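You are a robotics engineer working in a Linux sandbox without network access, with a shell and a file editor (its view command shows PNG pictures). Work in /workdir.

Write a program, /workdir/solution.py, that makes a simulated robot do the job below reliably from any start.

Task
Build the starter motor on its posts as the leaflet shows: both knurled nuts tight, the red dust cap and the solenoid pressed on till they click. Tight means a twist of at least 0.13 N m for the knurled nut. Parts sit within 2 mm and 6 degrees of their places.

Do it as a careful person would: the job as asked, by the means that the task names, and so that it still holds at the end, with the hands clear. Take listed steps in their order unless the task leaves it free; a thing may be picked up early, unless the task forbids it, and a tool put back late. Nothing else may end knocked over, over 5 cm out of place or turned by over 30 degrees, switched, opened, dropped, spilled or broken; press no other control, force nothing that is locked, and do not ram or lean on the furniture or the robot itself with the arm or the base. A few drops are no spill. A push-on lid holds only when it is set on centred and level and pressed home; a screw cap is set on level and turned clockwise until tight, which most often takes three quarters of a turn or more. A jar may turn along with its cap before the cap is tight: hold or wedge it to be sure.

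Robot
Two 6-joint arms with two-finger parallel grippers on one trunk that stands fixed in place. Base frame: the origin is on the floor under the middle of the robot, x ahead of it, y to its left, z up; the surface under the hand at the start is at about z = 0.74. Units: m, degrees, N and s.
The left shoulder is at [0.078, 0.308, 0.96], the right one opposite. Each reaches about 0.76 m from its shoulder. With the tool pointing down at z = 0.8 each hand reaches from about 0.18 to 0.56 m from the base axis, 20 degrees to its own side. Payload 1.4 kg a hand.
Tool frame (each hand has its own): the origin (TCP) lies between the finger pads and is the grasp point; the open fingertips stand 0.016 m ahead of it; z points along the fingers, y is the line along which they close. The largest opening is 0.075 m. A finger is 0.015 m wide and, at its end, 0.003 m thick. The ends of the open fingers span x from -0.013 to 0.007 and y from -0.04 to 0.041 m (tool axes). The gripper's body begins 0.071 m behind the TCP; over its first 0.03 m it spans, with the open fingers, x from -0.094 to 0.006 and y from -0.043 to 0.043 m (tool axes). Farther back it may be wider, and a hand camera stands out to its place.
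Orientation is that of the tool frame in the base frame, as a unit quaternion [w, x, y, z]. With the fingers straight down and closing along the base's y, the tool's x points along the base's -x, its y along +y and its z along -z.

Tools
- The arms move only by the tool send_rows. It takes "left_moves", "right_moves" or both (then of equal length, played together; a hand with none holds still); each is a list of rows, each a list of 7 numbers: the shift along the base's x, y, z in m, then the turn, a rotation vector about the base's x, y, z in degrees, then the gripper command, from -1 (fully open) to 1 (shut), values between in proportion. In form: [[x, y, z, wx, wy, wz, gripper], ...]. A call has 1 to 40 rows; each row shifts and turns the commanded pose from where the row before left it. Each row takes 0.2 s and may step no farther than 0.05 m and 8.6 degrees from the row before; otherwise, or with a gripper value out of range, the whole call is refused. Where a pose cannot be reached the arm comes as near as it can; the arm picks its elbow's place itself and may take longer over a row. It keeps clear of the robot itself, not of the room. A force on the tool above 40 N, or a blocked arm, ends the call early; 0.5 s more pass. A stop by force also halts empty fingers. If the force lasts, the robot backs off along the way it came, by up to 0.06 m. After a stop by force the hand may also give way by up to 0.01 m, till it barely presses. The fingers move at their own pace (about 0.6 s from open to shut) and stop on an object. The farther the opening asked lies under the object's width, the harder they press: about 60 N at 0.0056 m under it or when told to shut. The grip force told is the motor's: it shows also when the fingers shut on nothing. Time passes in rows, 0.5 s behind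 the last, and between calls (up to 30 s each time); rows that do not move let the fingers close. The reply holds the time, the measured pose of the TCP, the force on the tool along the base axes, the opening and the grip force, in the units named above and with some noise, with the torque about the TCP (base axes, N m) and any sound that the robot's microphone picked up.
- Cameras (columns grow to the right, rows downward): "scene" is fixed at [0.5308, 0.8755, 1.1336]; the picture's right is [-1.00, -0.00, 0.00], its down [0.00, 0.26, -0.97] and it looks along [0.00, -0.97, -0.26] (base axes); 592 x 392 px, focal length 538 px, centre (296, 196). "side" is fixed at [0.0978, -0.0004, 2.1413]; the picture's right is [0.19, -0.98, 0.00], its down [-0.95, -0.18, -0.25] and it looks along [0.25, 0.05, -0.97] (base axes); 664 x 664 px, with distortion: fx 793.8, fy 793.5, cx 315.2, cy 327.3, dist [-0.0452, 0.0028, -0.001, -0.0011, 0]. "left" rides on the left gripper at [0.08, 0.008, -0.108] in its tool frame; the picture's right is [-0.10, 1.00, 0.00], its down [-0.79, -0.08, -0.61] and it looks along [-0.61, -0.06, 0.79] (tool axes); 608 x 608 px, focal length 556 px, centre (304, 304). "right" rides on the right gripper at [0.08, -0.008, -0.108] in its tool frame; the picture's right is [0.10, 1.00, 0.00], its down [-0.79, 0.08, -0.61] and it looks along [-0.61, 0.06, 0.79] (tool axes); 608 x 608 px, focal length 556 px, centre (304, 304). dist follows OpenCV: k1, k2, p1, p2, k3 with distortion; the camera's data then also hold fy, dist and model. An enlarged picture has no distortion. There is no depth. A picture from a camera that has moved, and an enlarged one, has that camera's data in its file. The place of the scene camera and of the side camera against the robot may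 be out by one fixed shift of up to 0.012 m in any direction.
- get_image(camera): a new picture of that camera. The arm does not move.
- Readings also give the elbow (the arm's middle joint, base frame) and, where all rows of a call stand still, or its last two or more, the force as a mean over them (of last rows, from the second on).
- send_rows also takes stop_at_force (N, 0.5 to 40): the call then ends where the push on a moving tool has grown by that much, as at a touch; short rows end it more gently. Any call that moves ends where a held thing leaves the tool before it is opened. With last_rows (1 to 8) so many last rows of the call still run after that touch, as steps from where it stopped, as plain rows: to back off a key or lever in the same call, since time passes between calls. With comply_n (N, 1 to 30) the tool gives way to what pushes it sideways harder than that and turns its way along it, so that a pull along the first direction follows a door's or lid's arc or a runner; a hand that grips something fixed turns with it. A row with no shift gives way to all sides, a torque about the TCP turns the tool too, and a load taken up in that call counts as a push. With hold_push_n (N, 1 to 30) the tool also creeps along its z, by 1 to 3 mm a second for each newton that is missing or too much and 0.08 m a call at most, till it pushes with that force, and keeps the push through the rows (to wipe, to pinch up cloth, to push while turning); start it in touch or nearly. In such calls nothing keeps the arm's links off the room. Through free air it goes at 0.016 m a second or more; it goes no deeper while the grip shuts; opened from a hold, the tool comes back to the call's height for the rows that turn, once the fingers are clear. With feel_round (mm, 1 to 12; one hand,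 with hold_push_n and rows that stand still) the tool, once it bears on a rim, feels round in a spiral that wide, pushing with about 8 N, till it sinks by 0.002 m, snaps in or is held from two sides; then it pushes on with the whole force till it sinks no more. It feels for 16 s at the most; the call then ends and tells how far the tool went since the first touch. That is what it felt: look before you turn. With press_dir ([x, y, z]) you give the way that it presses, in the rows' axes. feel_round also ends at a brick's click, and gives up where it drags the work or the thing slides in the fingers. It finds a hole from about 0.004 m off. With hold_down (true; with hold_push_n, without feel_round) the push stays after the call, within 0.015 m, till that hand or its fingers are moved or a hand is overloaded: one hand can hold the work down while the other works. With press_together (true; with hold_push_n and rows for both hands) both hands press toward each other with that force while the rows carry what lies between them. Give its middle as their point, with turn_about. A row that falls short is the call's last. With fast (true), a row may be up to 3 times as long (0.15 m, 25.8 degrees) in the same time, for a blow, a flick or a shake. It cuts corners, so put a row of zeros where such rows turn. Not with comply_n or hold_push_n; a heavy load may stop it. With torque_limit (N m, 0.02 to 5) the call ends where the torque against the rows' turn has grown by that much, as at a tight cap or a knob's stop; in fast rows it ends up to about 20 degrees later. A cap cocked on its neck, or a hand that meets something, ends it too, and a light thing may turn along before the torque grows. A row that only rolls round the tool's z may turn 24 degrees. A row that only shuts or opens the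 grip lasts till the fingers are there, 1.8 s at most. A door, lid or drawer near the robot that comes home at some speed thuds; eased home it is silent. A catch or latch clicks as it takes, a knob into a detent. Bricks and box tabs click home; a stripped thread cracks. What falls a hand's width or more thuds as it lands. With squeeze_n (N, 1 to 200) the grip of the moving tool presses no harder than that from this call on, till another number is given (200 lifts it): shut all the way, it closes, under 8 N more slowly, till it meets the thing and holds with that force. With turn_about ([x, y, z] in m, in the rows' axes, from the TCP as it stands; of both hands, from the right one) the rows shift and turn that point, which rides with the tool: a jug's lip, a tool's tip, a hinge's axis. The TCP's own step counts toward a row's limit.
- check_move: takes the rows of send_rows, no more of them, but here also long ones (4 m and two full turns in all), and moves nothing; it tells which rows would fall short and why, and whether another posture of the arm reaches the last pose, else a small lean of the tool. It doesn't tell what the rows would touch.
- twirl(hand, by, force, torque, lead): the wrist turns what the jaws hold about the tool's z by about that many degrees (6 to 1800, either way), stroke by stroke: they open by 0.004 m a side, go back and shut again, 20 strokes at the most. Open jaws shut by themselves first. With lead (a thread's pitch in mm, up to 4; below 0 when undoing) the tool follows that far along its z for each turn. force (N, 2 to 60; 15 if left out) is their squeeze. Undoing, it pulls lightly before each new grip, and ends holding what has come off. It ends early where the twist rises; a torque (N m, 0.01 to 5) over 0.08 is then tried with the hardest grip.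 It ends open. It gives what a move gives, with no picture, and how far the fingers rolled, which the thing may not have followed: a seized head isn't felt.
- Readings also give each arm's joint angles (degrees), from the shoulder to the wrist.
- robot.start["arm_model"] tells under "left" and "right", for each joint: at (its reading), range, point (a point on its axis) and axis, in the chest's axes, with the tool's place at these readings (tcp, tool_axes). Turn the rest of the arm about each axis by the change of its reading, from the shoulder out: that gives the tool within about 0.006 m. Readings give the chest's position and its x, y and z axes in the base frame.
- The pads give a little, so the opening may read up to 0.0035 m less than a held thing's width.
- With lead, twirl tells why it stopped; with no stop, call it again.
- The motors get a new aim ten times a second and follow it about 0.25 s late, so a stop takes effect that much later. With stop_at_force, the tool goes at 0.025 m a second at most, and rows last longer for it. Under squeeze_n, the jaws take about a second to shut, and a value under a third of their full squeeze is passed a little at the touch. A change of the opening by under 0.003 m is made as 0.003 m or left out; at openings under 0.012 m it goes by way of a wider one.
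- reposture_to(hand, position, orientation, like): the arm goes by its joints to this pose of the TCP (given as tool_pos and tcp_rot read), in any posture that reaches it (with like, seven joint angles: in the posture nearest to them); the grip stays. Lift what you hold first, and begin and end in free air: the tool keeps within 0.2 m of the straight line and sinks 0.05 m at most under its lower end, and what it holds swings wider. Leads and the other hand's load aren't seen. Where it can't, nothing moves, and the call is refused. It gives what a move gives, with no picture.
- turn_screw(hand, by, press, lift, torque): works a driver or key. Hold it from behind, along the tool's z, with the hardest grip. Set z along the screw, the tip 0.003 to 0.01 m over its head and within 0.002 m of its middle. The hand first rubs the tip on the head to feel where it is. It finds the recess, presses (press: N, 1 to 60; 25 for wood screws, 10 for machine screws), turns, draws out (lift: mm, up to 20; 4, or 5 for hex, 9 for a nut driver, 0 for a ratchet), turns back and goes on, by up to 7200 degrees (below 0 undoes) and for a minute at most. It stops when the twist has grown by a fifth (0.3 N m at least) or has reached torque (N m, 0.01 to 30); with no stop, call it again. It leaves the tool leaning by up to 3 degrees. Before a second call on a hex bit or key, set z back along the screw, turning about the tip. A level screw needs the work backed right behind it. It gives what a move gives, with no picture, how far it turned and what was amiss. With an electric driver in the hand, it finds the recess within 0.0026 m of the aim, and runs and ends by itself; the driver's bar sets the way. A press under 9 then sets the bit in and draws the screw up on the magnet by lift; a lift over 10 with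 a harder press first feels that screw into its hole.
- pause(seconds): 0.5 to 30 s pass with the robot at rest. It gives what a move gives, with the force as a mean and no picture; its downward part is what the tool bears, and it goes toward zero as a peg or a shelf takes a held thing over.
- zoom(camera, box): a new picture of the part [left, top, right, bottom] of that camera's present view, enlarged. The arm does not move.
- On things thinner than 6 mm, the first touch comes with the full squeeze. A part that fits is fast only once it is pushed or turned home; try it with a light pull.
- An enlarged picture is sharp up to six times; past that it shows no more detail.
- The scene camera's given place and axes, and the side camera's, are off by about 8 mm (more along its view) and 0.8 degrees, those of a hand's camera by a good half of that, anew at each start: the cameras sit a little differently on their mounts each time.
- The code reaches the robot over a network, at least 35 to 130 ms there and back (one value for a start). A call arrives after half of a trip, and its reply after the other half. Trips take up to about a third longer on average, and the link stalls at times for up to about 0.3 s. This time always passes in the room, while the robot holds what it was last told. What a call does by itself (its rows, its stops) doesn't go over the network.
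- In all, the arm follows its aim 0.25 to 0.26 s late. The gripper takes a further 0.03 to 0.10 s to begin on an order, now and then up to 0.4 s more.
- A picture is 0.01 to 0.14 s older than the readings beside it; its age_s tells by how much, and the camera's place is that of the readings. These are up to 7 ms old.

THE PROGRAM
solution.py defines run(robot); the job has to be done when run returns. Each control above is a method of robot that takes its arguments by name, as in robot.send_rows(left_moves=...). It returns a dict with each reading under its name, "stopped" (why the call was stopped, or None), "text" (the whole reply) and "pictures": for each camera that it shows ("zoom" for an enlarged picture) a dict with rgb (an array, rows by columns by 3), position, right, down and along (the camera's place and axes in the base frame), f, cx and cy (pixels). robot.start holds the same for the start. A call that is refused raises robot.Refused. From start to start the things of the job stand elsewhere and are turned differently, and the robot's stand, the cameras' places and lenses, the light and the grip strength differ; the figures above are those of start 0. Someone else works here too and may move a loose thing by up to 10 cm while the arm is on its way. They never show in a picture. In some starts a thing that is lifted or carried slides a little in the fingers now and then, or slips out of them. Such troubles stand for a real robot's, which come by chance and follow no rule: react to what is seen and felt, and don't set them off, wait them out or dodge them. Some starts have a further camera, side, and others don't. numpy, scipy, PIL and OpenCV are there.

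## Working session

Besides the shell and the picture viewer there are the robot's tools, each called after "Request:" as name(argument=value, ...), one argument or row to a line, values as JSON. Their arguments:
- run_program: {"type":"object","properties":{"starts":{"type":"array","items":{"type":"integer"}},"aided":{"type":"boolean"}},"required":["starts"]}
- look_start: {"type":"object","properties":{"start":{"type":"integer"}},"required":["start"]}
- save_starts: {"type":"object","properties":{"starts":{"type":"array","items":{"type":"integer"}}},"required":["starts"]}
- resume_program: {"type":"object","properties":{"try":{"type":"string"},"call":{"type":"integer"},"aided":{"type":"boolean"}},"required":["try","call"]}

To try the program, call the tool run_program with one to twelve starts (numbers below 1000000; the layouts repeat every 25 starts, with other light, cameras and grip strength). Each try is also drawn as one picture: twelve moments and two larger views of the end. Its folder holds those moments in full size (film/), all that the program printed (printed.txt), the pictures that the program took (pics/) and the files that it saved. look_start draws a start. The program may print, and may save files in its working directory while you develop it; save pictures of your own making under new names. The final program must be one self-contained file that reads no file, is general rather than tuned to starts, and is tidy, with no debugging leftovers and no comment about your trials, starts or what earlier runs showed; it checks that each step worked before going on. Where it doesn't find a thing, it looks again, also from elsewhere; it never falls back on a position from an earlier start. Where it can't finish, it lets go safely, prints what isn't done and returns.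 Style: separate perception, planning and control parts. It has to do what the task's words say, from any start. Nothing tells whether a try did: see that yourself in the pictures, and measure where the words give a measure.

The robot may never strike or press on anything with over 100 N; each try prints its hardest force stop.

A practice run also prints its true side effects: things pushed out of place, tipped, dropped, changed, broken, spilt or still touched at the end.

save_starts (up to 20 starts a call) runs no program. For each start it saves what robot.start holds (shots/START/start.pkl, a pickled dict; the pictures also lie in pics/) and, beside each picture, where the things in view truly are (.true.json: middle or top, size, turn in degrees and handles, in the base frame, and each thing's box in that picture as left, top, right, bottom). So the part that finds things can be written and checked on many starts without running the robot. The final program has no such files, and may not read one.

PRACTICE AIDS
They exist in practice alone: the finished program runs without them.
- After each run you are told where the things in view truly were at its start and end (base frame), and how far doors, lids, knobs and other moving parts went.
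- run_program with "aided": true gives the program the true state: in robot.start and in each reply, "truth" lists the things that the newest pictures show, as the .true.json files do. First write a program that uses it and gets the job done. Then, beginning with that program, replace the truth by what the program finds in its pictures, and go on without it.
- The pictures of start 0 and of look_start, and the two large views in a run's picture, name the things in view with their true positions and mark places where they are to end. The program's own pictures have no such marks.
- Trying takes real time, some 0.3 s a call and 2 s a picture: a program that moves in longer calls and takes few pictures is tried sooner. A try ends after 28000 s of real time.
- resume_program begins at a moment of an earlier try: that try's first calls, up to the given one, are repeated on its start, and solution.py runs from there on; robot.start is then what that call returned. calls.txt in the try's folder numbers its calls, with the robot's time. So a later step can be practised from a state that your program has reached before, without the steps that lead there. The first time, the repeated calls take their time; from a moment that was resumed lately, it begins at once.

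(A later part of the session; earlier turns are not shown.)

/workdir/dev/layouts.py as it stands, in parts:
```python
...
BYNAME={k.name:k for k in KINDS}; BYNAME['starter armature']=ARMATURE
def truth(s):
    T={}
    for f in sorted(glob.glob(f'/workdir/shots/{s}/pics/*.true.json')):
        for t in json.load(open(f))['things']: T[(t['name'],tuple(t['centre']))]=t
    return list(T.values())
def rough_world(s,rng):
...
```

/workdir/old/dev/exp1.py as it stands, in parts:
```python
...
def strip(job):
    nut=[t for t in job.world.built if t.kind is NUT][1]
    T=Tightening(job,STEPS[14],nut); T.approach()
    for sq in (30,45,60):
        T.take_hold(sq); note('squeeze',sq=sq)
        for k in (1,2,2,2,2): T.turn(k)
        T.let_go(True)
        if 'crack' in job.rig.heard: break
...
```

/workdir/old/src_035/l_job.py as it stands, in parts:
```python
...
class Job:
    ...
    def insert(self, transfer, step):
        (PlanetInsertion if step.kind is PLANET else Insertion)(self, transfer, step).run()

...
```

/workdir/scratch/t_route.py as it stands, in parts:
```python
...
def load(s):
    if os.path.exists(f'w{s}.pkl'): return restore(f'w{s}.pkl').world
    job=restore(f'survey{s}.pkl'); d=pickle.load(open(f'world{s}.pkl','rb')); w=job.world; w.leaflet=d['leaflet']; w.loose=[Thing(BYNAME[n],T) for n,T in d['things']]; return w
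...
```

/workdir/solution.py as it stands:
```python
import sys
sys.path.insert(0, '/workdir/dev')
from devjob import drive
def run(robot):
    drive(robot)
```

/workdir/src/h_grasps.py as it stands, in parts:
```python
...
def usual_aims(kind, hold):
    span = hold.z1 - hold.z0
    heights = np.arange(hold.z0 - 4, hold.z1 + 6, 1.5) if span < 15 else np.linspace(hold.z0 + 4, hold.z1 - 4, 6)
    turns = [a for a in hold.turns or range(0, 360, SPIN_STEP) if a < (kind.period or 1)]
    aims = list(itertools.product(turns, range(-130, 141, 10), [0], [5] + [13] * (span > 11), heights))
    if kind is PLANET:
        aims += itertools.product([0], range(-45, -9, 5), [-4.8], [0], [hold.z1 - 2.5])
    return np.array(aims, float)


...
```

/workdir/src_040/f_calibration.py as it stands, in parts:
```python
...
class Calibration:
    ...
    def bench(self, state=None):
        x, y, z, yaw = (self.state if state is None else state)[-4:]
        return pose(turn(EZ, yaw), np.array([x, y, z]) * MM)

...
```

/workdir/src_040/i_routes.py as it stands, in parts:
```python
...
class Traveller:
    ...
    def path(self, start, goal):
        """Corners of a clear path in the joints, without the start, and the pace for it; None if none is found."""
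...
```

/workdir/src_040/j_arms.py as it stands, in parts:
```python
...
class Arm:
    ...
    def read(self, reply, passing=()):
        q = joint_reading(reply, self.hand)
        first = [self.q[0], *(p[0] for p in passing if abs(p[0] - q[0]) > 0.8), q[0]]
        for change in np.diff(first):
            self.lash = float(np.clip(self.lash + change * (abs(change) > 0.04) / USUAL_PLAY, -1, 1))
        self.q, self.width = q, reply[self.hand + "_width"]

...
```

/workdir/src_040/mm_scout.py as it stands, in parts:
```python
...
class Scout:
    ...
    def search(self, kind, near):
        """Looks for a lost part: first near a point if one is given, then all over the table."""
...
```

```bash
cd /workdir && cat dev/layouts.py; cat scratch/t_route.py; cat scratch/rt_all.sh; cat tools/sum.sh
```

```text
import sys,json,glob,pickle,time
sys.path.insert(0,'/workdir/src'); sys.path.insert(0,'/workdir/scratch'); sys.path.insert(0,'/workdir/dev')
from h_grasps import *
np.set_printoptions(precision=3,suppress=True,linewidth=170)
BYNAME={k.name:k for k in KINDS}; BYNAME['starter armature']=ARMATURE
def truth(s):
    T={}
    for f in sorted(glob.glob(f'/workdir/shots/{s}/pics/*.true.json')):
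        for t in json.load(open(f))['things']: T[(t['name'],tuple(t['centre']))]=t
    return list(T.values())
def rough_world(s,rng):
    import t_house
    try: H=pickle.load(open(f'/workdir/scratch/house_{s}.pkl','rb'))
    except OSError:
        st=pickle.load(open(f'/workdir/shots/{s}/start.pkl','rb')); v=t_house.mkview(st['pictures']['scene']); c,q=t_house.board_middle(v); f,C=t_house.find(v,c); H=(f.T,c); pickle.dump(H,open(f'/workdir/scratch/house_{s}.pkl','wb'))
    w=World(pose(p=[*H[0][:2,3],0.752])); w.board=H[1][:2]
    for t in truth(s):
        k=BYNAME.get(t['name'])
        if k is None: continue
        R=turn(heading(rng.uniform(0,360)),t['tilt'])@turn(EZ,t['yaw']); th=Thing(k,pose(R,np.array(t['centre'])-R@k.shape.middle))
        if t['tilt']==0 or t['tilt']>70:
            z=t['foot_top_z'][0]
        w.loose.append(th)
    return w
"""plans all steps on surveyed worlds: t_route.py S[:kind] ..."""
import sys; sys.path.insert(0,'/workdir/dev')
import os; os.chdir('/workdir/scratch')
from devjob import *
def load(s):
    if os.path.exists(f'w{s}.pkl'): return restore(f'w{s}.pkl').world
    job=restore(f'survey{s}.pkl'); d=pickle.load(open(f'world{s}.pkl','rb')); w=job.world; w.leaflet=d['leaflet']; w.loose=[Thing(BYNAME[n],T) for n,T in d['things']]; return w
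def upto(w,kind):
    for st in STEPS:
        if st.kind is kind: return st,next(t for t in w.loose if t.kind is kind)
        w.loose.remove(next(t for t in w.loose if t.kind is st.kind)); w.built.append(Thing(st.kind,seat_pose(st)))
if __name__=='__main__':
  for s in sys.argv[1:]:
    s,_,only=s.partition(':'); w=load(int(s)); out=[]; t00=time.time()
    for st in STEPS:
        th=next((t for t in w.loose if t.kind is st.kind),None); t0=time.time()
        if th is not None:
            txt=st.kind.name.split()[-1 if st.kind in(CARRIER,FRAME,BRACKET,NUT,PLUNGER,SPRING,FORK,CAP) else 0][:5]+'(%d,%d t%.0f):'%(*th.middle[:2]/MM,angle_between(th.T[:3,2],EZ)); n=0
            while n<5 and only in st.kind.name:
                tr,cost=next_transfer(Site(Setting(w,th),th.T),st); n+=1
                if not tr:
                    tr=clearing_move(w,th,st)
                    if not tr: txt+='NONE'; break
                    r=tr.target.thing; r.T=come_to_rest(w,r.kind,tr.target.T); txt+='[%s %s%.1f to %s t%.0f]*'%(r.kind.name,tr.hand[0],tr.cost,(r.middle[:2]/MM).round(),angle_between(r.T[:3,2],EZ)); continue
                txt+='%s%.1f'%(tr.hand[0],tr.cost)+'*'*(tr.source.grips is not grips_of(st.kind))
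                if tr.target.step: break
                th.T=come_to_rest(w,th.kind,tr.target.T); txt+='>'
            if n and (n>1+(st.kind is PLANET) or not tr or tr.cost>4+2*(st.kind is PLANET) or only or '*' in txt): out.append(txt+' %.0fs'%(time.time()-t0))
            w.loose.remove(th)
        w.built.append(Thing(st.kind,seat_pose(st)))
    import resource; print(resource.getrusage(0).ru_maxrss//1000,"MB",end=" "); print(s,(w.bench[:2,3]/MM).round(),'%.0fs'%(time.time()-t00),' | '.join(out),flush=True)
export OMP_NUM_THREADS=1; python3 t_route.py ${1:-0 1 2 3 4 5} > a.txt 2>&1 & python3 t_route.py ${2:-6 7 9 10 14 15} > b.txt 2>&1; wait; cat a.txt b.txt
# sum.sh RUN : troubles and outcomes of each start
for d in /workdir/runs/$1_start*; do echo "== $(basename $d)"; grep -E "TROUBLE|GAVE|DONE|CRASH|Error|STEP end|^  File.*src" $d/notes.txt | sed -e 's/ TROUBLE trouble//' | cut -c1-150 | awk '{k=$0; sub(/^ *[0-9]+ [0-9.]+ /,"",k); if(k==p){n++}else{if(n)print "   (x" n+1 ")"; n=0; print}; p=k} END{if(n)print "   (x" n+1 ")"}'; done
```

```bash
cd /workdir && sed -i 's/\[hold.z1 - 2.5\])/[hold.z1 - 2.3])/' src/h_grasps.py && cat > tools/build.py <<'EOF'
"""build.py [out]: joins src into one self-contained file"""
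import ast,sys,re
HEAD='''"""Builds the starter motor on its posts.

Every part is a model of tubes and blocks. The hands' cameras find the parts, and measure them against the motor, by
fitting the edges of these models to pictures. A planner picks the hand and the grip for each part, with a regrip on
the board where one is needed. Each part is then lined up over its seat under the eyes of both cameras, let down,
and checked where it sits before the next one is fetched.

Poses are 4 x 4 matrices in the base frame and in metres, unless a comment says otherwise. Angles are in degrees.
"""
import copy
import functools
import itertools
import math
from collections import namedtuple

import cv2
import numpy as np
from scipy.spatial import ConvexHull
from scipy.spatial.transform import Rotation
'''
SECTIONS=[('Models: geometry, the arms, the parts and the work place','a_geometry b_kinematics c_solids d_parts g_world'),
          ('Perception','e_fitting ee_colours f_calibration k_sight l_survey'),
          ('Planning','h_grasps i_routes'),
          ('Control','j_arms m_mover mm_scout n_handling o_insertion'),
          ('The job','p_job')]
def clean(name):
    text=open(f'/workdir/src/{name}.py').read(); lines=text.split('\n'); drop=set()
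    for node in ast.walk(ast.parse(text)):
        if isinstance(node,(ast.Import,ast.ImportFrom)) or (isinstance(node,ast.Expr) and isinstance(node.value,ast.Call) and getattr(node.value.func,'id','')=='note'):
            drop|=set(range(node.lineno-1,node.end_lineno))
    return '\n'.join(l for k,l in enumerate(lines) if k not in drop).strip('\n')
out=HEAD
for title,names in SECTIONS:
    out+='\n\n# '+'='*118+'\n# '+title+'\n# '+'='*118+'\n\n'+'\n\n\n'.join(map(clean,names.split()))+'\n'
ast.parse(out); assert not re.search(r'\bnote\b',out)
open(sys.argv[1] if sys.argv[1:] else '/workdir/solution.py','w').write(out); print(out.count('\n'),'lines; longest',max(map(len,out.split('\n'))))
EOF
python3 tools/build.py scratch/built.py && cd scratch && time python3 -c "import built"; python3 -c "import pyflakes" ; head -5 ../src/c_solids.py
```

```text
3626 lines; longest 152
from a_geometry import *
from scipy.spatial import ConvexHull

SKIN = 0.06 * MM
PATCH_POINTS = 24
real	0m0.957s
user	0m0.862s
sys	0m0.128s
Traceback (most recent call last):
  File "<string>", line 1, in <module>
    import pyflakes
ModuleNotFoundError: No module named 'pyflakes'
```

```bash
cd /workdir && cat > scratch/t_range.py <<'EOF'
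import sys; sys.path.insert(0,'/workdir/dev')
from layouts import *
for s in range(25):
    T=truth(s); h=[t for t in T if 'housing' in t['name'] or 'board' in t['name']]
    w=rough_world(s,np.random.default_rng(0))
    P=np.array([t.middle for t in w.loose]); B=P[:,:2]-w.bench[:2,3]
    print(s,(w.bench[:2,3]/MM).round(),'bench x %.0f..%.0f  y %.0f..%.0f'%(B[:,0].min()/MM,B[:,0].max()/MM,B[:,1].min()/MM,B[:,1].max()/MM),' base y %.0f..%.0f'%(P[:,1].min()/MM,P[:,1].max()/MM), len(P))
EOF
python3 scratch/t_range.py; grep -n "def find_table" -A22 src/l_survey.py
```

```text
39:def find_table(views, world):
40-    """The corners of the stretch of the table on which parts can lie: from its near edge to the leaflet's foot."""
41-    xs, ys = np.meshgrid(np.arange(0.05, 0.85, CELL), np.arange(-0.55, 0.55, 4 * CELL), indexing="ij")
42-    points = np.dstack([xs, ys, 0 * xs + world.board_top - BOARD_THICKNESS])
43-    shown = [look_up(open_map(view, []), view, points) for view in views]
44-    ground = sum(free * look_up(paint_map(view, paint), view, points) for view, free in zip(views, shown) for paint in ("board", "wood"))
45-    edge = xs[((ground - 0.3 * sum(shown)) / (sum(shown) + 0.1)).sum(1).cumsum().argmin(), 0]
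46-    return np.array([(min(edge, world.board[0] - BOARD_HALF[0]) - 0.01, -0.5), (world.board[0] + 0.3, 0.53)])
47-
48-
49-def find_leaflet(views, world):
50-    """The pose of the leaflet, which leans on its stand behind the board."""
51-    foot = pose(world.bench[:3, :3], [*world.board, world.board_top - BOARD_THICKNESS])
52-    shifts = np.array(list(itertools.product(np.arange(0.15, 0.36, 0.007), np.arange(-0.15, 0.15, 0.007), [0])))
53-    a, b, _, d = LEAFLET.solids[0].top
54-    across, up = (grid.ravel() for grid in np.meshgrid(np.linspace(-0.14, 1.14, 20), np.linspace(-0.15, 0.9, 12)))
55-    points = apply(foot, a + np.outer(across, b - a) + np.outer(up, d - a) + shifts[:, None])
56-    signs = np.where((across > 0) & (across < 1) & (up > 0), 1, -1)
57-    votes = sum(look_up(open_map(view, world.motor()), view, points)
58-                * (look_up(cv2.dilate(paint_map(view, "white"), np.ones((5, 5), np.uint8)), view, points) - 0.5) @ signs for view in views)
59-    start = shifted(foot, foot[:3, :3] @ shifts[votes.argmax()])
60-    return fit_pose(LEAFLET, start, views, stiffness((10, 10, 1), (0.2, 1.5, 3)), world.motor(), 8, np.zeros(3)).T
61-Traceback (most recent call last):
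  File "/workdir/scratch/t_range.py", line 5, in <module>
    w=rough_world(s,np.random.default_rng(0))
  File "/workdir/dev/layouts.py", line 16, in rough_world
    w=World(pose(p=[*H[0][:2,3],0.752])); w.board=H[1][:2]
                                          ^^^^^^^
AttributeError: property 'board' of 'World' object has no setter
```

```bash
cd /workdir && cat > scratch/t_range.py <<'EOF'
import sys; sys.path.insert(0,'/workdir/dev')
from layouts import *
for s in range(25):
    T=truth(s); H=pickle.load(open(f'/workdir/scratch/house_{s}.pkl','rb')); b=H[0][:2,3]
    P=np.array([t['centre'] for t in T if t['name'] in BYNAME]); B=P[:,:2]-b
    print(s,(b/MM).round(),'bench x %.0f..%.0f  y %.0f..%.0f'%(B[:,0].min()/MM,B[:,0].max()/MM,B[:,1].min()/MM,B[:,1].max()/MM),' base y %.0f..%.0f'%(P[:,1].min()/MM,P[:,1].max()/MM), len(P), sorted({t['name'] for t in T if t['name'] not in BYNAME}) if s<3 else '')
EOF
python3 scratch/t_range.py
```

```text
0 [463. -14.] bench x -141..255  y -333..324  base y -347..310 16 []
1 [416. -12.] bench x -142..222  y -306..348  base y -318..336 16 []
2 [425.  47.] bench x -147..216  y -325..267  base y -278..314 16 []
3 [442. 152.] bench x -171..211  y -316..259  base y -164..411 16 
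4 [434.  59.] bench x -172..208  y -374..241  base y -315..300 16 
5 [441.   6.] bench x -182..191  y -339..307  base y -333..313 16 
6 [426.  92.] bench x -155..226  y -310..320  base y -218..412 16 
7 [398.  14.] bench x -179..181  y -351..270  base y -337..284 16 
8 [401.  39.] bench x -138..240  y -363..307  base y -324..346 16 
9 [429.  61.] bench x -170..237  y -341..266  base y -280..327 16 
10 [470.  61.] bench x -144..236  y -361..349  base y -300..410 16 
11 [426. -34.] bench x -149..195  y -281..287  base y -315..253 16 
12 [417.  52.] bench x -141..233  y -326..262  base y -274..314 16 
13 [428. 115.] bench x -153..222  y -355..268  base y -240..383 16 
14 [420. 102.] bench x -145..218  y -251..310  base y -149..412 16 
15 [485.  90.] bench x -167..220  y -304..320  base y -214..410 16 
16 [378.  83.] bench x -147..223  y -312..319  base y -229..402 16 
17 [390. 124.] bench x -165..202  y -360..299  base y -236..423 16 
18 [363.  -2.] bench x -135..263  y -322..319  base y -324..317 16 
19 [420.  49.] bench x -155..223  y -312..302  base y -263..351 16 
20 [388.  30.] bench x -152..193  y -324..334  base y -294..364 16 
21 [389. -23.] bench x -172..196  y -346..287  base y -369..264 16 
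22 [436.  90.] bench x -173..220  y -316..301  base y -226..391 16 
23 [347.  39.] bench x -166..187  y -332..314  base y -293..353 16 
24 [474. -50.] bench x -164..226  y -328..308  base y -378..258 16 
```

```bash
cd /workdir && ls runs | tail -14; grep -n -B16 -A8 "cut short" runs/040_start18/notes.txt | cut -c1-230 | head -50; grep -n -B8 -A5 "cut short" runs/040_start20/notes.txt | cut -c1-230 | head -30
```

```text
038_start87
039_start87
040_start11
040_start12
040_start13
040_start16
040_start17
040_start18
040_start19
040_start20
040_start21
040_start22
040_start23
040_start8
67- 67 148.0 candidate kind planet carrier merit 0.18 credit 0.62 at [508.04 113.74 784.82] score [0.74 0.64 0.51] n [397 392 428]
68- 68 148.0 candidate kind shift fork merit 0.23 credit 0.63 at [581.09  -8.13 750.72] score [0.64 0.61 0.64] n [205 206 208]
69- 69 148.0 candidate kind knurled nut merit 0.42 credit 0.81 at [629.07 -91.58 744.02] score [0.69 0.8  0.95] n [118 111 108]
70- 70 148.0 candidate kind knurled nut merit 0.17 credit 0.29 at [573.02 -91.95 748.06] score [0.27 0.41 0.3 ] n [217 165 108]
71- 71 148.0 candidate kind knurled nut merit 0.15 credit 0.17 at [628.99 -83.42 748.57] score [0.14 0.16 0.53] n [129 167  83]
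72- 72 148.0 found missing ['solenoid'] doubtful []
73- 73 182.8 candidate kind solenoid merit 0.18 credit 0.12 at [534.22 -87.31 772.7 ] score [0.29 0.31 0.16] n [209 186 218]
74- 74 182.8 candidate kind solenoid merit 0.17 credit 0.16 at [554.73 -97.66 772.37] score [0.24 0.25 0.27] n [294 299 293]
75- 75 182.8 candidate kind solenoid merit 0.08 credit 0.04 at [573.7  -62.92 776.94] score [0.18 0.09 0.17] n [187 147 209]
76- 76 182.8 found missing ['solenoid'] doubtful []
77-FOUND dust cap 0.78 [ 486 -337  745] t0, armature 0.76 [571  73 790] t0, brush plate 0.76 [406 132 758] t0, ring gear 0.68 [423 324 749] t0, pinion drive 0.79 [ 579 -202  760] t0, end bracket 0.77 [398 225 763] t0, gear cover p
78-STEP s0 call 71 t 183 real 500 in calls 144 cpu 103 MB 389
79- 77 182.8 == kind pinion drive hand right cost 3.0 tilt 60.0 lift 0.013000000000000001 direct True
80- 78 196.5 locate score [0.55] n [325] moved [ 0.7   0.43  0.33 -0.96  2.53 -0.06] paint 0.78
81- 79 202.0 at grip miss [-0.21  0.63  0.75  0.47 -0.33 -0.11]
82- 80 203.2 stopped text ['stopped in row 2 (right hand): the held thing left the tool; the commanded pose is now the measured one']
83: 81 203.2 TROUBLE trouble a move was cut short
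84- 82 205.8 == kind pinion drive hand right cost 2.9 tilt 60.0 lift 0.013000000000000001 direct True
85- 83 211.3 locate score [0.7] n [245] moved [-0.56  0.6   0.32  0.39 -2.3   0.06] paint 0.7
86- 84 214.1 at grip miss [ 0.32 -0.22 -0.27  0.31  0.21 -0.14]
87- 85 215.8 shut width 0.0215 miss [-0.68 -0.41 -1.55  0.26  0.56 -0.16]
88- 86 238.9 load score [0.72 0.8 ] n [254 257] anchors [0.76 0.78] moved [-0.34 -1.89  0.77  0.2  -0.05  0.05]
89- 87 238.9 miss miss [-0.57  2.9  -8.54 -0.06  0.25  0.12] foot [ 1.53 -2.3  51.54]
90- 88 245.0 load score [0.7  0.74] n [194 253] anchors [0.81 0.79] moved [ 0.26 -0.28 -0.12 -0.47 -0.46  0.15]
91- 89 245.0 miss miss [-0.55 -0.73  0.46 -0.45  0.28 -0.33] foot [ 1.52  1.33 42.54]
68- 68 146.7 candidate kind solenoid merit 0.07 credit 0.01 at [ 172.04 -493.2   777.17] score [0.06 0.16] n [208  47]
69- 69 146.7 found missing ['field frame', 'solenoid'] doubtful []
70-FOUND dust cap 0.80 [ 323 -152  759] t0, armature 0.75 [ 554 -128  792] t0, ring gear 0.77 [250  79 763] t0, brush plate 0.77 [378 203 760] t0, end bracket 0.83 [408 359 753] t0, gear cover plate 0.79 [237 209 757] t32, pinion 
71-STEP s0 call 58 t 147 real 467 in calls 124 cpu 92 MB 360
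72- 70 146.7 == kind pinion drive hand left cost 3.2 tilt 60.0 lift 0.013000000000000001 direct True
73- 71 177.3 locate score [0.67] n [321] moved [-0.19 -3.18  0.57  0.07 -0.28  0.03] paint 0.87
74- 72 180.1 at grip miss [-0.   -0.39  0.37 -0.13  0.31 -0.09]
75- 73 181.4 stopped text ['stopped in row 2 (left hand): the held thing left the tool; the commanded pose is now the measured one']
76: 74 181.4 TROUBLE trouble a move was cut short
77- 75 184.0 == kind pinion drive hand right cost 3.6 tilt -40.0 lift 0.019 direct True
78- 76 207.1 locate score [0.89] n [350] moved [-1.25  0.61  0.06 -0.17  0.33  0.02] paint 0.65
79- 77 209.9 at grip miss [-0.92 -0.44 -0.44  0.47 -0.14  0.62]
80- 78 212.2 shut width 0.0215 miss [-0.29 -0.73 -2.16  0.09 -0.36  0.21]
81- 79 231.3 load score [0.9  0.77] n [329 336] anchors [0.82 0.8 ] moved [-1.11  2.2   0.32 -0.02  0.16 -0.11]
```

```bash
cd /workdir && awk '/STEP s1/,0' runs/040_start18/notes.txt | cut -c1-200 | head -42; awk '/STEP s1/,/STEP s2/' runs/040_start20/notes.txt | cut -c1-200 | tail -22
```

```text
STEP s1 call 116 t 259 real 615 in calls 243 cpu 113 MB 389
 98 258.6 == kind shift fork hand right cost 2.7 tilt 60.0 lift 0.0 direct False
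 99 272.6 locate score [0.65] n [194] moved [-0.31 -2.4  -0.35 -2.35  1.15  1.27] paint 0.67
100 281.4 at grip miss [-0.71 -0.48 -1.06  0.29 -0.01 -0.43]
101 283.2 shut width 0.0065 miss [-0.42 -0.03  0.97  0.28 -0.02 -0.35]
102 307.1 set over 2.2152043214297423 strain [-0.29  0.04  0.13  2.06 -0.06 -0.12]
103 308.1 set over 2.0657138063843172 strain [-0.08  0.24  0.18  2.47  0.14 -0.2 ]
104 309.0 set over 1.9863274977000023 strain [-0.08  0.01  0.2   3.39  0.15 -0.29]
105 310.0 set over 1.7249284346469995 strain [-0.14  0.26  0.21  3.78  0.22 -0.39]
106 312.1 == kind shift fork hand left cost 2.9 tilt 10.0 lift 0.008 direct True
107 329.1 locate score [0.84] n [200] moved [ 3.21  1.04 -0.12  0.18 -0.08  0.6 ] paint 0.88
108 335.8 at grip miss [ 0.06 -0.67 -0.46 -0.17 -0.27 -0.27]
109 337.1 shut width 0.0108 miss [ 0.02 -0.38 -0.75 -0.11 -0.25 -0.2 ]
110 352.4 load score [0.74 0.69] n [173 119] anchors [0.78 0.79] moved [ 0.07 -0.27  0.94  0.1  -0.    0.22]
111 352.4 miss miss [-0.65 -0.59 -8.83 -0.24 -0.24  0.19] foot [ 0.13  1.34 70.53]
112 354.2 load score [0.77 0.8 ] n [173 111] anchors [0.79 0.78] moved [-0.03  0.04  0.05  0.03  0.09  0.01]
113 354.2 miss miss [-0.18 -0.33 -1.78 -0.21 -0.69  0.07] foot [ 0.38  0.87 63.48]
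114 355.7 swing foot [-2.08 -0.99 55.19] strain [ 0.16 -0.13 -0.03  0.22  0.03 -0.04]
115 358.2 after score [0.78 0.77] n [200 153] moved [-0.14  2.15  5.68  8.45  0.56  0.81] anchors [0.76 0.8 ] paint 0.63
116 373.8 after score [0.79 0.82] n [176 165] moved [-0.14  2.16  5.34  9.48  0.43  0.75] anchors [0.82 0.77] paint 0.8
117 373.8 TROUBLE trouble there is no way to grip the shift fork
118 373.8 TROUBLE trouble there is no way to grip the shift fork
119 373.8 TROUBLE trouble there is no way to grip the shift fork
120 373.8 TROUBLE trouble there is no way to grip the shift fork
121 373.8 TROUBLE trouble there is no way to grip the shift fork
122 373.8 TROUBLE trouble there is no way to grip the shift fork
123 373.8 TROUBLE trouble there is no way to grip the shift fork
124 373.8 TROUBLE trouble there is no way to grip the shift fork
GAVE UP the shift fork could not be put in its place ['fit the shift fork']
STEP end call 177 t 408 real 2509 in calls 380 cpu 1390 MB 444
461 1708.6 miss miss [ 0.14  1.93 -0.95  1.4   0.98  0.23] foot [  0.44  -1.47 113.95]
462 1710.5 swing foot [  1.07  -0.67 112.67] strain [-0.11  0.74 -0.5   0.79 -0.06 -0.22]
463 1715.3 wiggle foot [ -1.18  -1.29 105.11] strain [-0.28 -0.77 -0.25  0.42 -0.79 -0.19]
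464 1716.7 load score [0.72 0.72] n [466 319] anchors [0.68 0.75] moved [ 0.06 -0.17 -0.94 -0.06  0.04  0.22]
465 1716.7 miss miss [-1.76 -1.23 -6.16 -0.18  0.69 -0.41] foot [ 2.45  1.8  97.16]
466 1720.5 load score [0.73 0.72] n [466 389] anchors [0.75 0.75] moved [-0.03  0.08  0.84  0.07 -0.02 -0.22]
467 1720.5 miss miss [-0.07 -1.38  0.99 -0.08  0.11  0.31] foot [ 0.76  1.93 90.01]
468 1722.2 swing foot [-0.61  1.38 87.87] strain [-0.17  0.46 -0.22  0.07  0.21 -0.11]
469 1723.2 swing foot [-1.54  0.33 84.66] strain [-0.08  0.13  0.04 -0.27  0.18 -0.02]
470 1724.9 down foot [-0.63  0.71 70.39] strain [-0.16  0.19  0.05 -0.14  0.18 -0.33]
471 1725.9 swing foot [-2.24 -0.53 66.05] strain [-0.16  0.17  0.15 -0.33  0.2  -0.11]
472 1726.9 swing foot [-1.36 -0.09 65.69] strain [-0.07  0.41  0.15 -0.08  0.2  -0.02]
473 1727.8 swing foot [-2.2  -0.74 63.49] strain [-0.03  0.3   0.15 -0.16  0.25 -0.11]
474 1729.0 press push 3 foot [-1.99 -0.69 62.58] strain [-0.1   0.21  0.11 -0.    0.2  -0.08] F [-0.7, -0.5, 1.2] heard 
475 1730.2 press push 6 foot [-2.1  -0.7  61.56] strain [-0.13  0.06  0.13  0.04  0.16 -0.03] F [-1.7, -0.6, 3.3] heard 
476 1731.4 press push 9 foot [-2.13 -1.04 60.5 ] strain [-0.16 -0.05  0.1   0.11  0.02 -0.03] F [1.8, 0.3, 7.4] heard 
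477 1732.6 press push 12 foot [-3.25 -0.99 59.65] strain [-0.19 -0.16  0.03  0.09  0.18  0.07] F [-0.5, -0.5, 9.5] heard 
478 1734.0 press push 15 foot [-3.05 -1.35 58.76] strain [-0.14 -0.27  0.02  0.16  0.09  0.16] F [1.0, 0.4, 12.9] heard 
479 1736.0 press push 18 foot [-2.74 -2.02 57.42] strain [-0.03 -0.53  0.12  0.14  0.09  0.38] F [-2.5, -0.9, 15.1] heard snap
480 1741.4 after score [0.8  0.74] n [495 472] moved [-0.8   0.01  0.29  0.06  0.33  0.71] anchors [0.65 0.68] paint 0.79
DONE
STEP end call 1084 t 1748 real 4214 in calls 3543 cpu 286 MB 385
```

```bash
cd /workdir && ls runs/040_start18/n | grep -E "^11[2-6].*jpg"; python3 - <<'EOF'
import cv2,numpy as np
a=cv2.imread('/workdir/runs/040_start18/n/112_load.jpg'); b=cv2.imread('/workdir/runs/040_start18/n/115_after.jpg')
print(a.shape,b.shape)
im=np.vstack([a,b]); cv2.imwrite('/workdir/scratch/v1.png',cv2.resize(im,None,fx=.8,fy=.8,interpolation=cv2.INTER_AREA))
EOF
grep -h -A12 "kind shift fork.*direct True" runs/040_start*/notes.txt | grep -E "swing|after|wiggle|down|kind shift" | cut -c1-150
```

```text
112_load.jpg
115_after.jpg
116_after.jpg
(608, 1216, 3) (608, 1216, 3)
 73 188.6 == kind shift fork hand right cost 2.9 tilt 40.0 lift 0.008 direct True
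 83 231.3 swing foot [ 0.66 -0.32 56.84] strain [-0.08  0.29 -0.2   0.03 -0.22  0.06]
 84 232.3 swing foot [ 1.05 -1.17 53.92] strain [-0.03  0.01 -0.19  0.04 -0.22  0.16]
 85 234.4 after score [0.67 0.82] n [ 80 128] moved [ 0.09 -0.6   0.23  0.19 -0.21 -0.64] anchors [0.81 0.8 ] paint 0.64
 73 190.5 == kind shift fork hand left cost 2.6 tilt 0.0 lift 0.008 direct True
 83 233.4 swing foot [ 0.25 -0.21 59.94] strain [ 0.09  0.41  0.24 -0.09 -0.03 -0.03]
 84 234.4 swing foot [-0.98 -0.92 57.02] strain [ 0.16  0.76 -0.43  0.37 -0.03  0.06]
 85 239.2 wiggle foot [ 0.09 -0.17 52.4 ] strain [-0.08 -0.22 -0.66  0.87 -0.12 -0.01]
 86 265.5 == kind shift fork hand left cost 2.4 tilt 0.0 lift 0.008 direct True
 96 301.1 swing foot [-1.67 -2.04 56.83] strain [ 0.09  0.61 -0.49  0.26  0.11  0.16]
 97 302.1 swing foot [-1.71 -1.34 55.26] strain [ 0.12  0.54 -0.51  0.53  0.03  0.16]
 98 304.5 after score [0.8  0.67] n [175  48] moved [ 0.29 -0.15  0.18  0.27  0.32  0.35] anchors [0.85 0.81] paint 0.63
 74 148.6 == kind shift fork hand left cost 2.9 tilt 0.0 lift 0.008 direct True
 84 204.8 swing foot [-1.19 -1.02 55.32] strain [-0.04  0.01  0.11  0.09 -0.2  -0.25]
 85 206.9 after score [0.83 0.73] n [178  82] moved [-0.62 -1.08  0.12  0.35 -0.16 -0.77] anchors [0.82 0.8 ] paint 0.68
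106 312.1 == kind shift fork hand left cost 2.9 tilt 10.0 lift 0.008 direct True
114 355.7 swing foot [-2.08 -0.99 55.19] strain [ 0.16 -0.13 -0.03  0.22  0.03 -0.04]
115 358.2 after score [0.78 0.77] n [200 153] moved [-0.14  2.15  5.68  8.45  0.56  0.81] anchors [0.76 0.8 ] paint 0.63
116 373.8 after score [0.79 0.82] n [176 165] moved [-0.14  2.16  5.34  9.48  0.43  0.75] anchors [0.82 0.77] paint 0.8
 78 226.9 == kind shift fork hand right cost 3.1 tilt 40.0 lift 0.008 direct True
 88 267.8 swing foot [ 0.43 -1.23 59.47] strain [-0.03  0.55 -0.43  0.23  0.14 -0.18]
 89 268.8 swing foot [ 0.7  -1.23 55.06] strain [ 0.02  0.23 -0.34  0.44  0.15 -0.13]
 90 270.9 after score [0.7  0.83] n [74 44] moved [-0.02  0.55 -0.    0.88 -0.27  1.06] anchors [0.79 0.79] paint 0.53
 93 287.8 == kind shift fork hand left cost 2.4 tilt 0.0 lift 0.008 direct True
101 325.5 swing foot [-0.51  0.66 57.51] strain [ 0.09  0.35 -0.2   0.09 -0.03 -0.03]
102 326.6 swing foot [-1.63 -0.28 54.74] strain [ 0.12  0.12 -0.15 -0.02  0.01 -0.14]
103 328.8 after score [0.83 0.94] n [166  25] moved [ 0.21 -0.99 -0.11  0.68 -0.32 -0.05] anchors [0.82 0.79] paint 0.72
 86 250.4 == kind shift fork hand left cost 2.7 tilt 10.0 lift 0.008 direct True
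 94 297.3 swing foot [ 0.29 -0.11 56.18] strain [-0.01 -0.26  0.69 -0.31  0.1   0.14]
 95 300.4 after score [0.82 0.71] n [162  42] moved [-0.23 -0.85  0.07  0.48  0.5   1.01] anchors [0.82 0.78] paint 0.81
 91 216.6 == kind shift fork hand right cost 3.1 tilt 30.0 lift 0.008 direct True
 99 256.3 swing foot [ 0.72 -1.3  55.09] strain [-0.1   0.16 -0.42  0.35 -0.01  0.13]
100 258.5 after score [0.73 0.81] n [132 142] moved [-0.21 -0.62  0.4   0.19  0.05 -0.58] anchors [0.77 0.77] paint 0.58
 75 226.7 == kind shift fork hand left cost 2.5 tilt 0.0 lift 0.008 direct True
 85 268.3 swing foot [ 0.05  0.12 57.21] strain [ 0.17  0.3   0.15 -0.07 -0.03  0.14]
 86 269.3 swing foot [-0.87 -0.68 54.98] strain [ 0.18  0.47 -0.41  0.29 -0.04  0.15]
 87 271.4 after score [0.8  0.88] n [186  21] moved [-0.08 -1.27 -0.06  0.53 -0.17  0.57] anchors [0.75 0.8 ] paint 0.75
```

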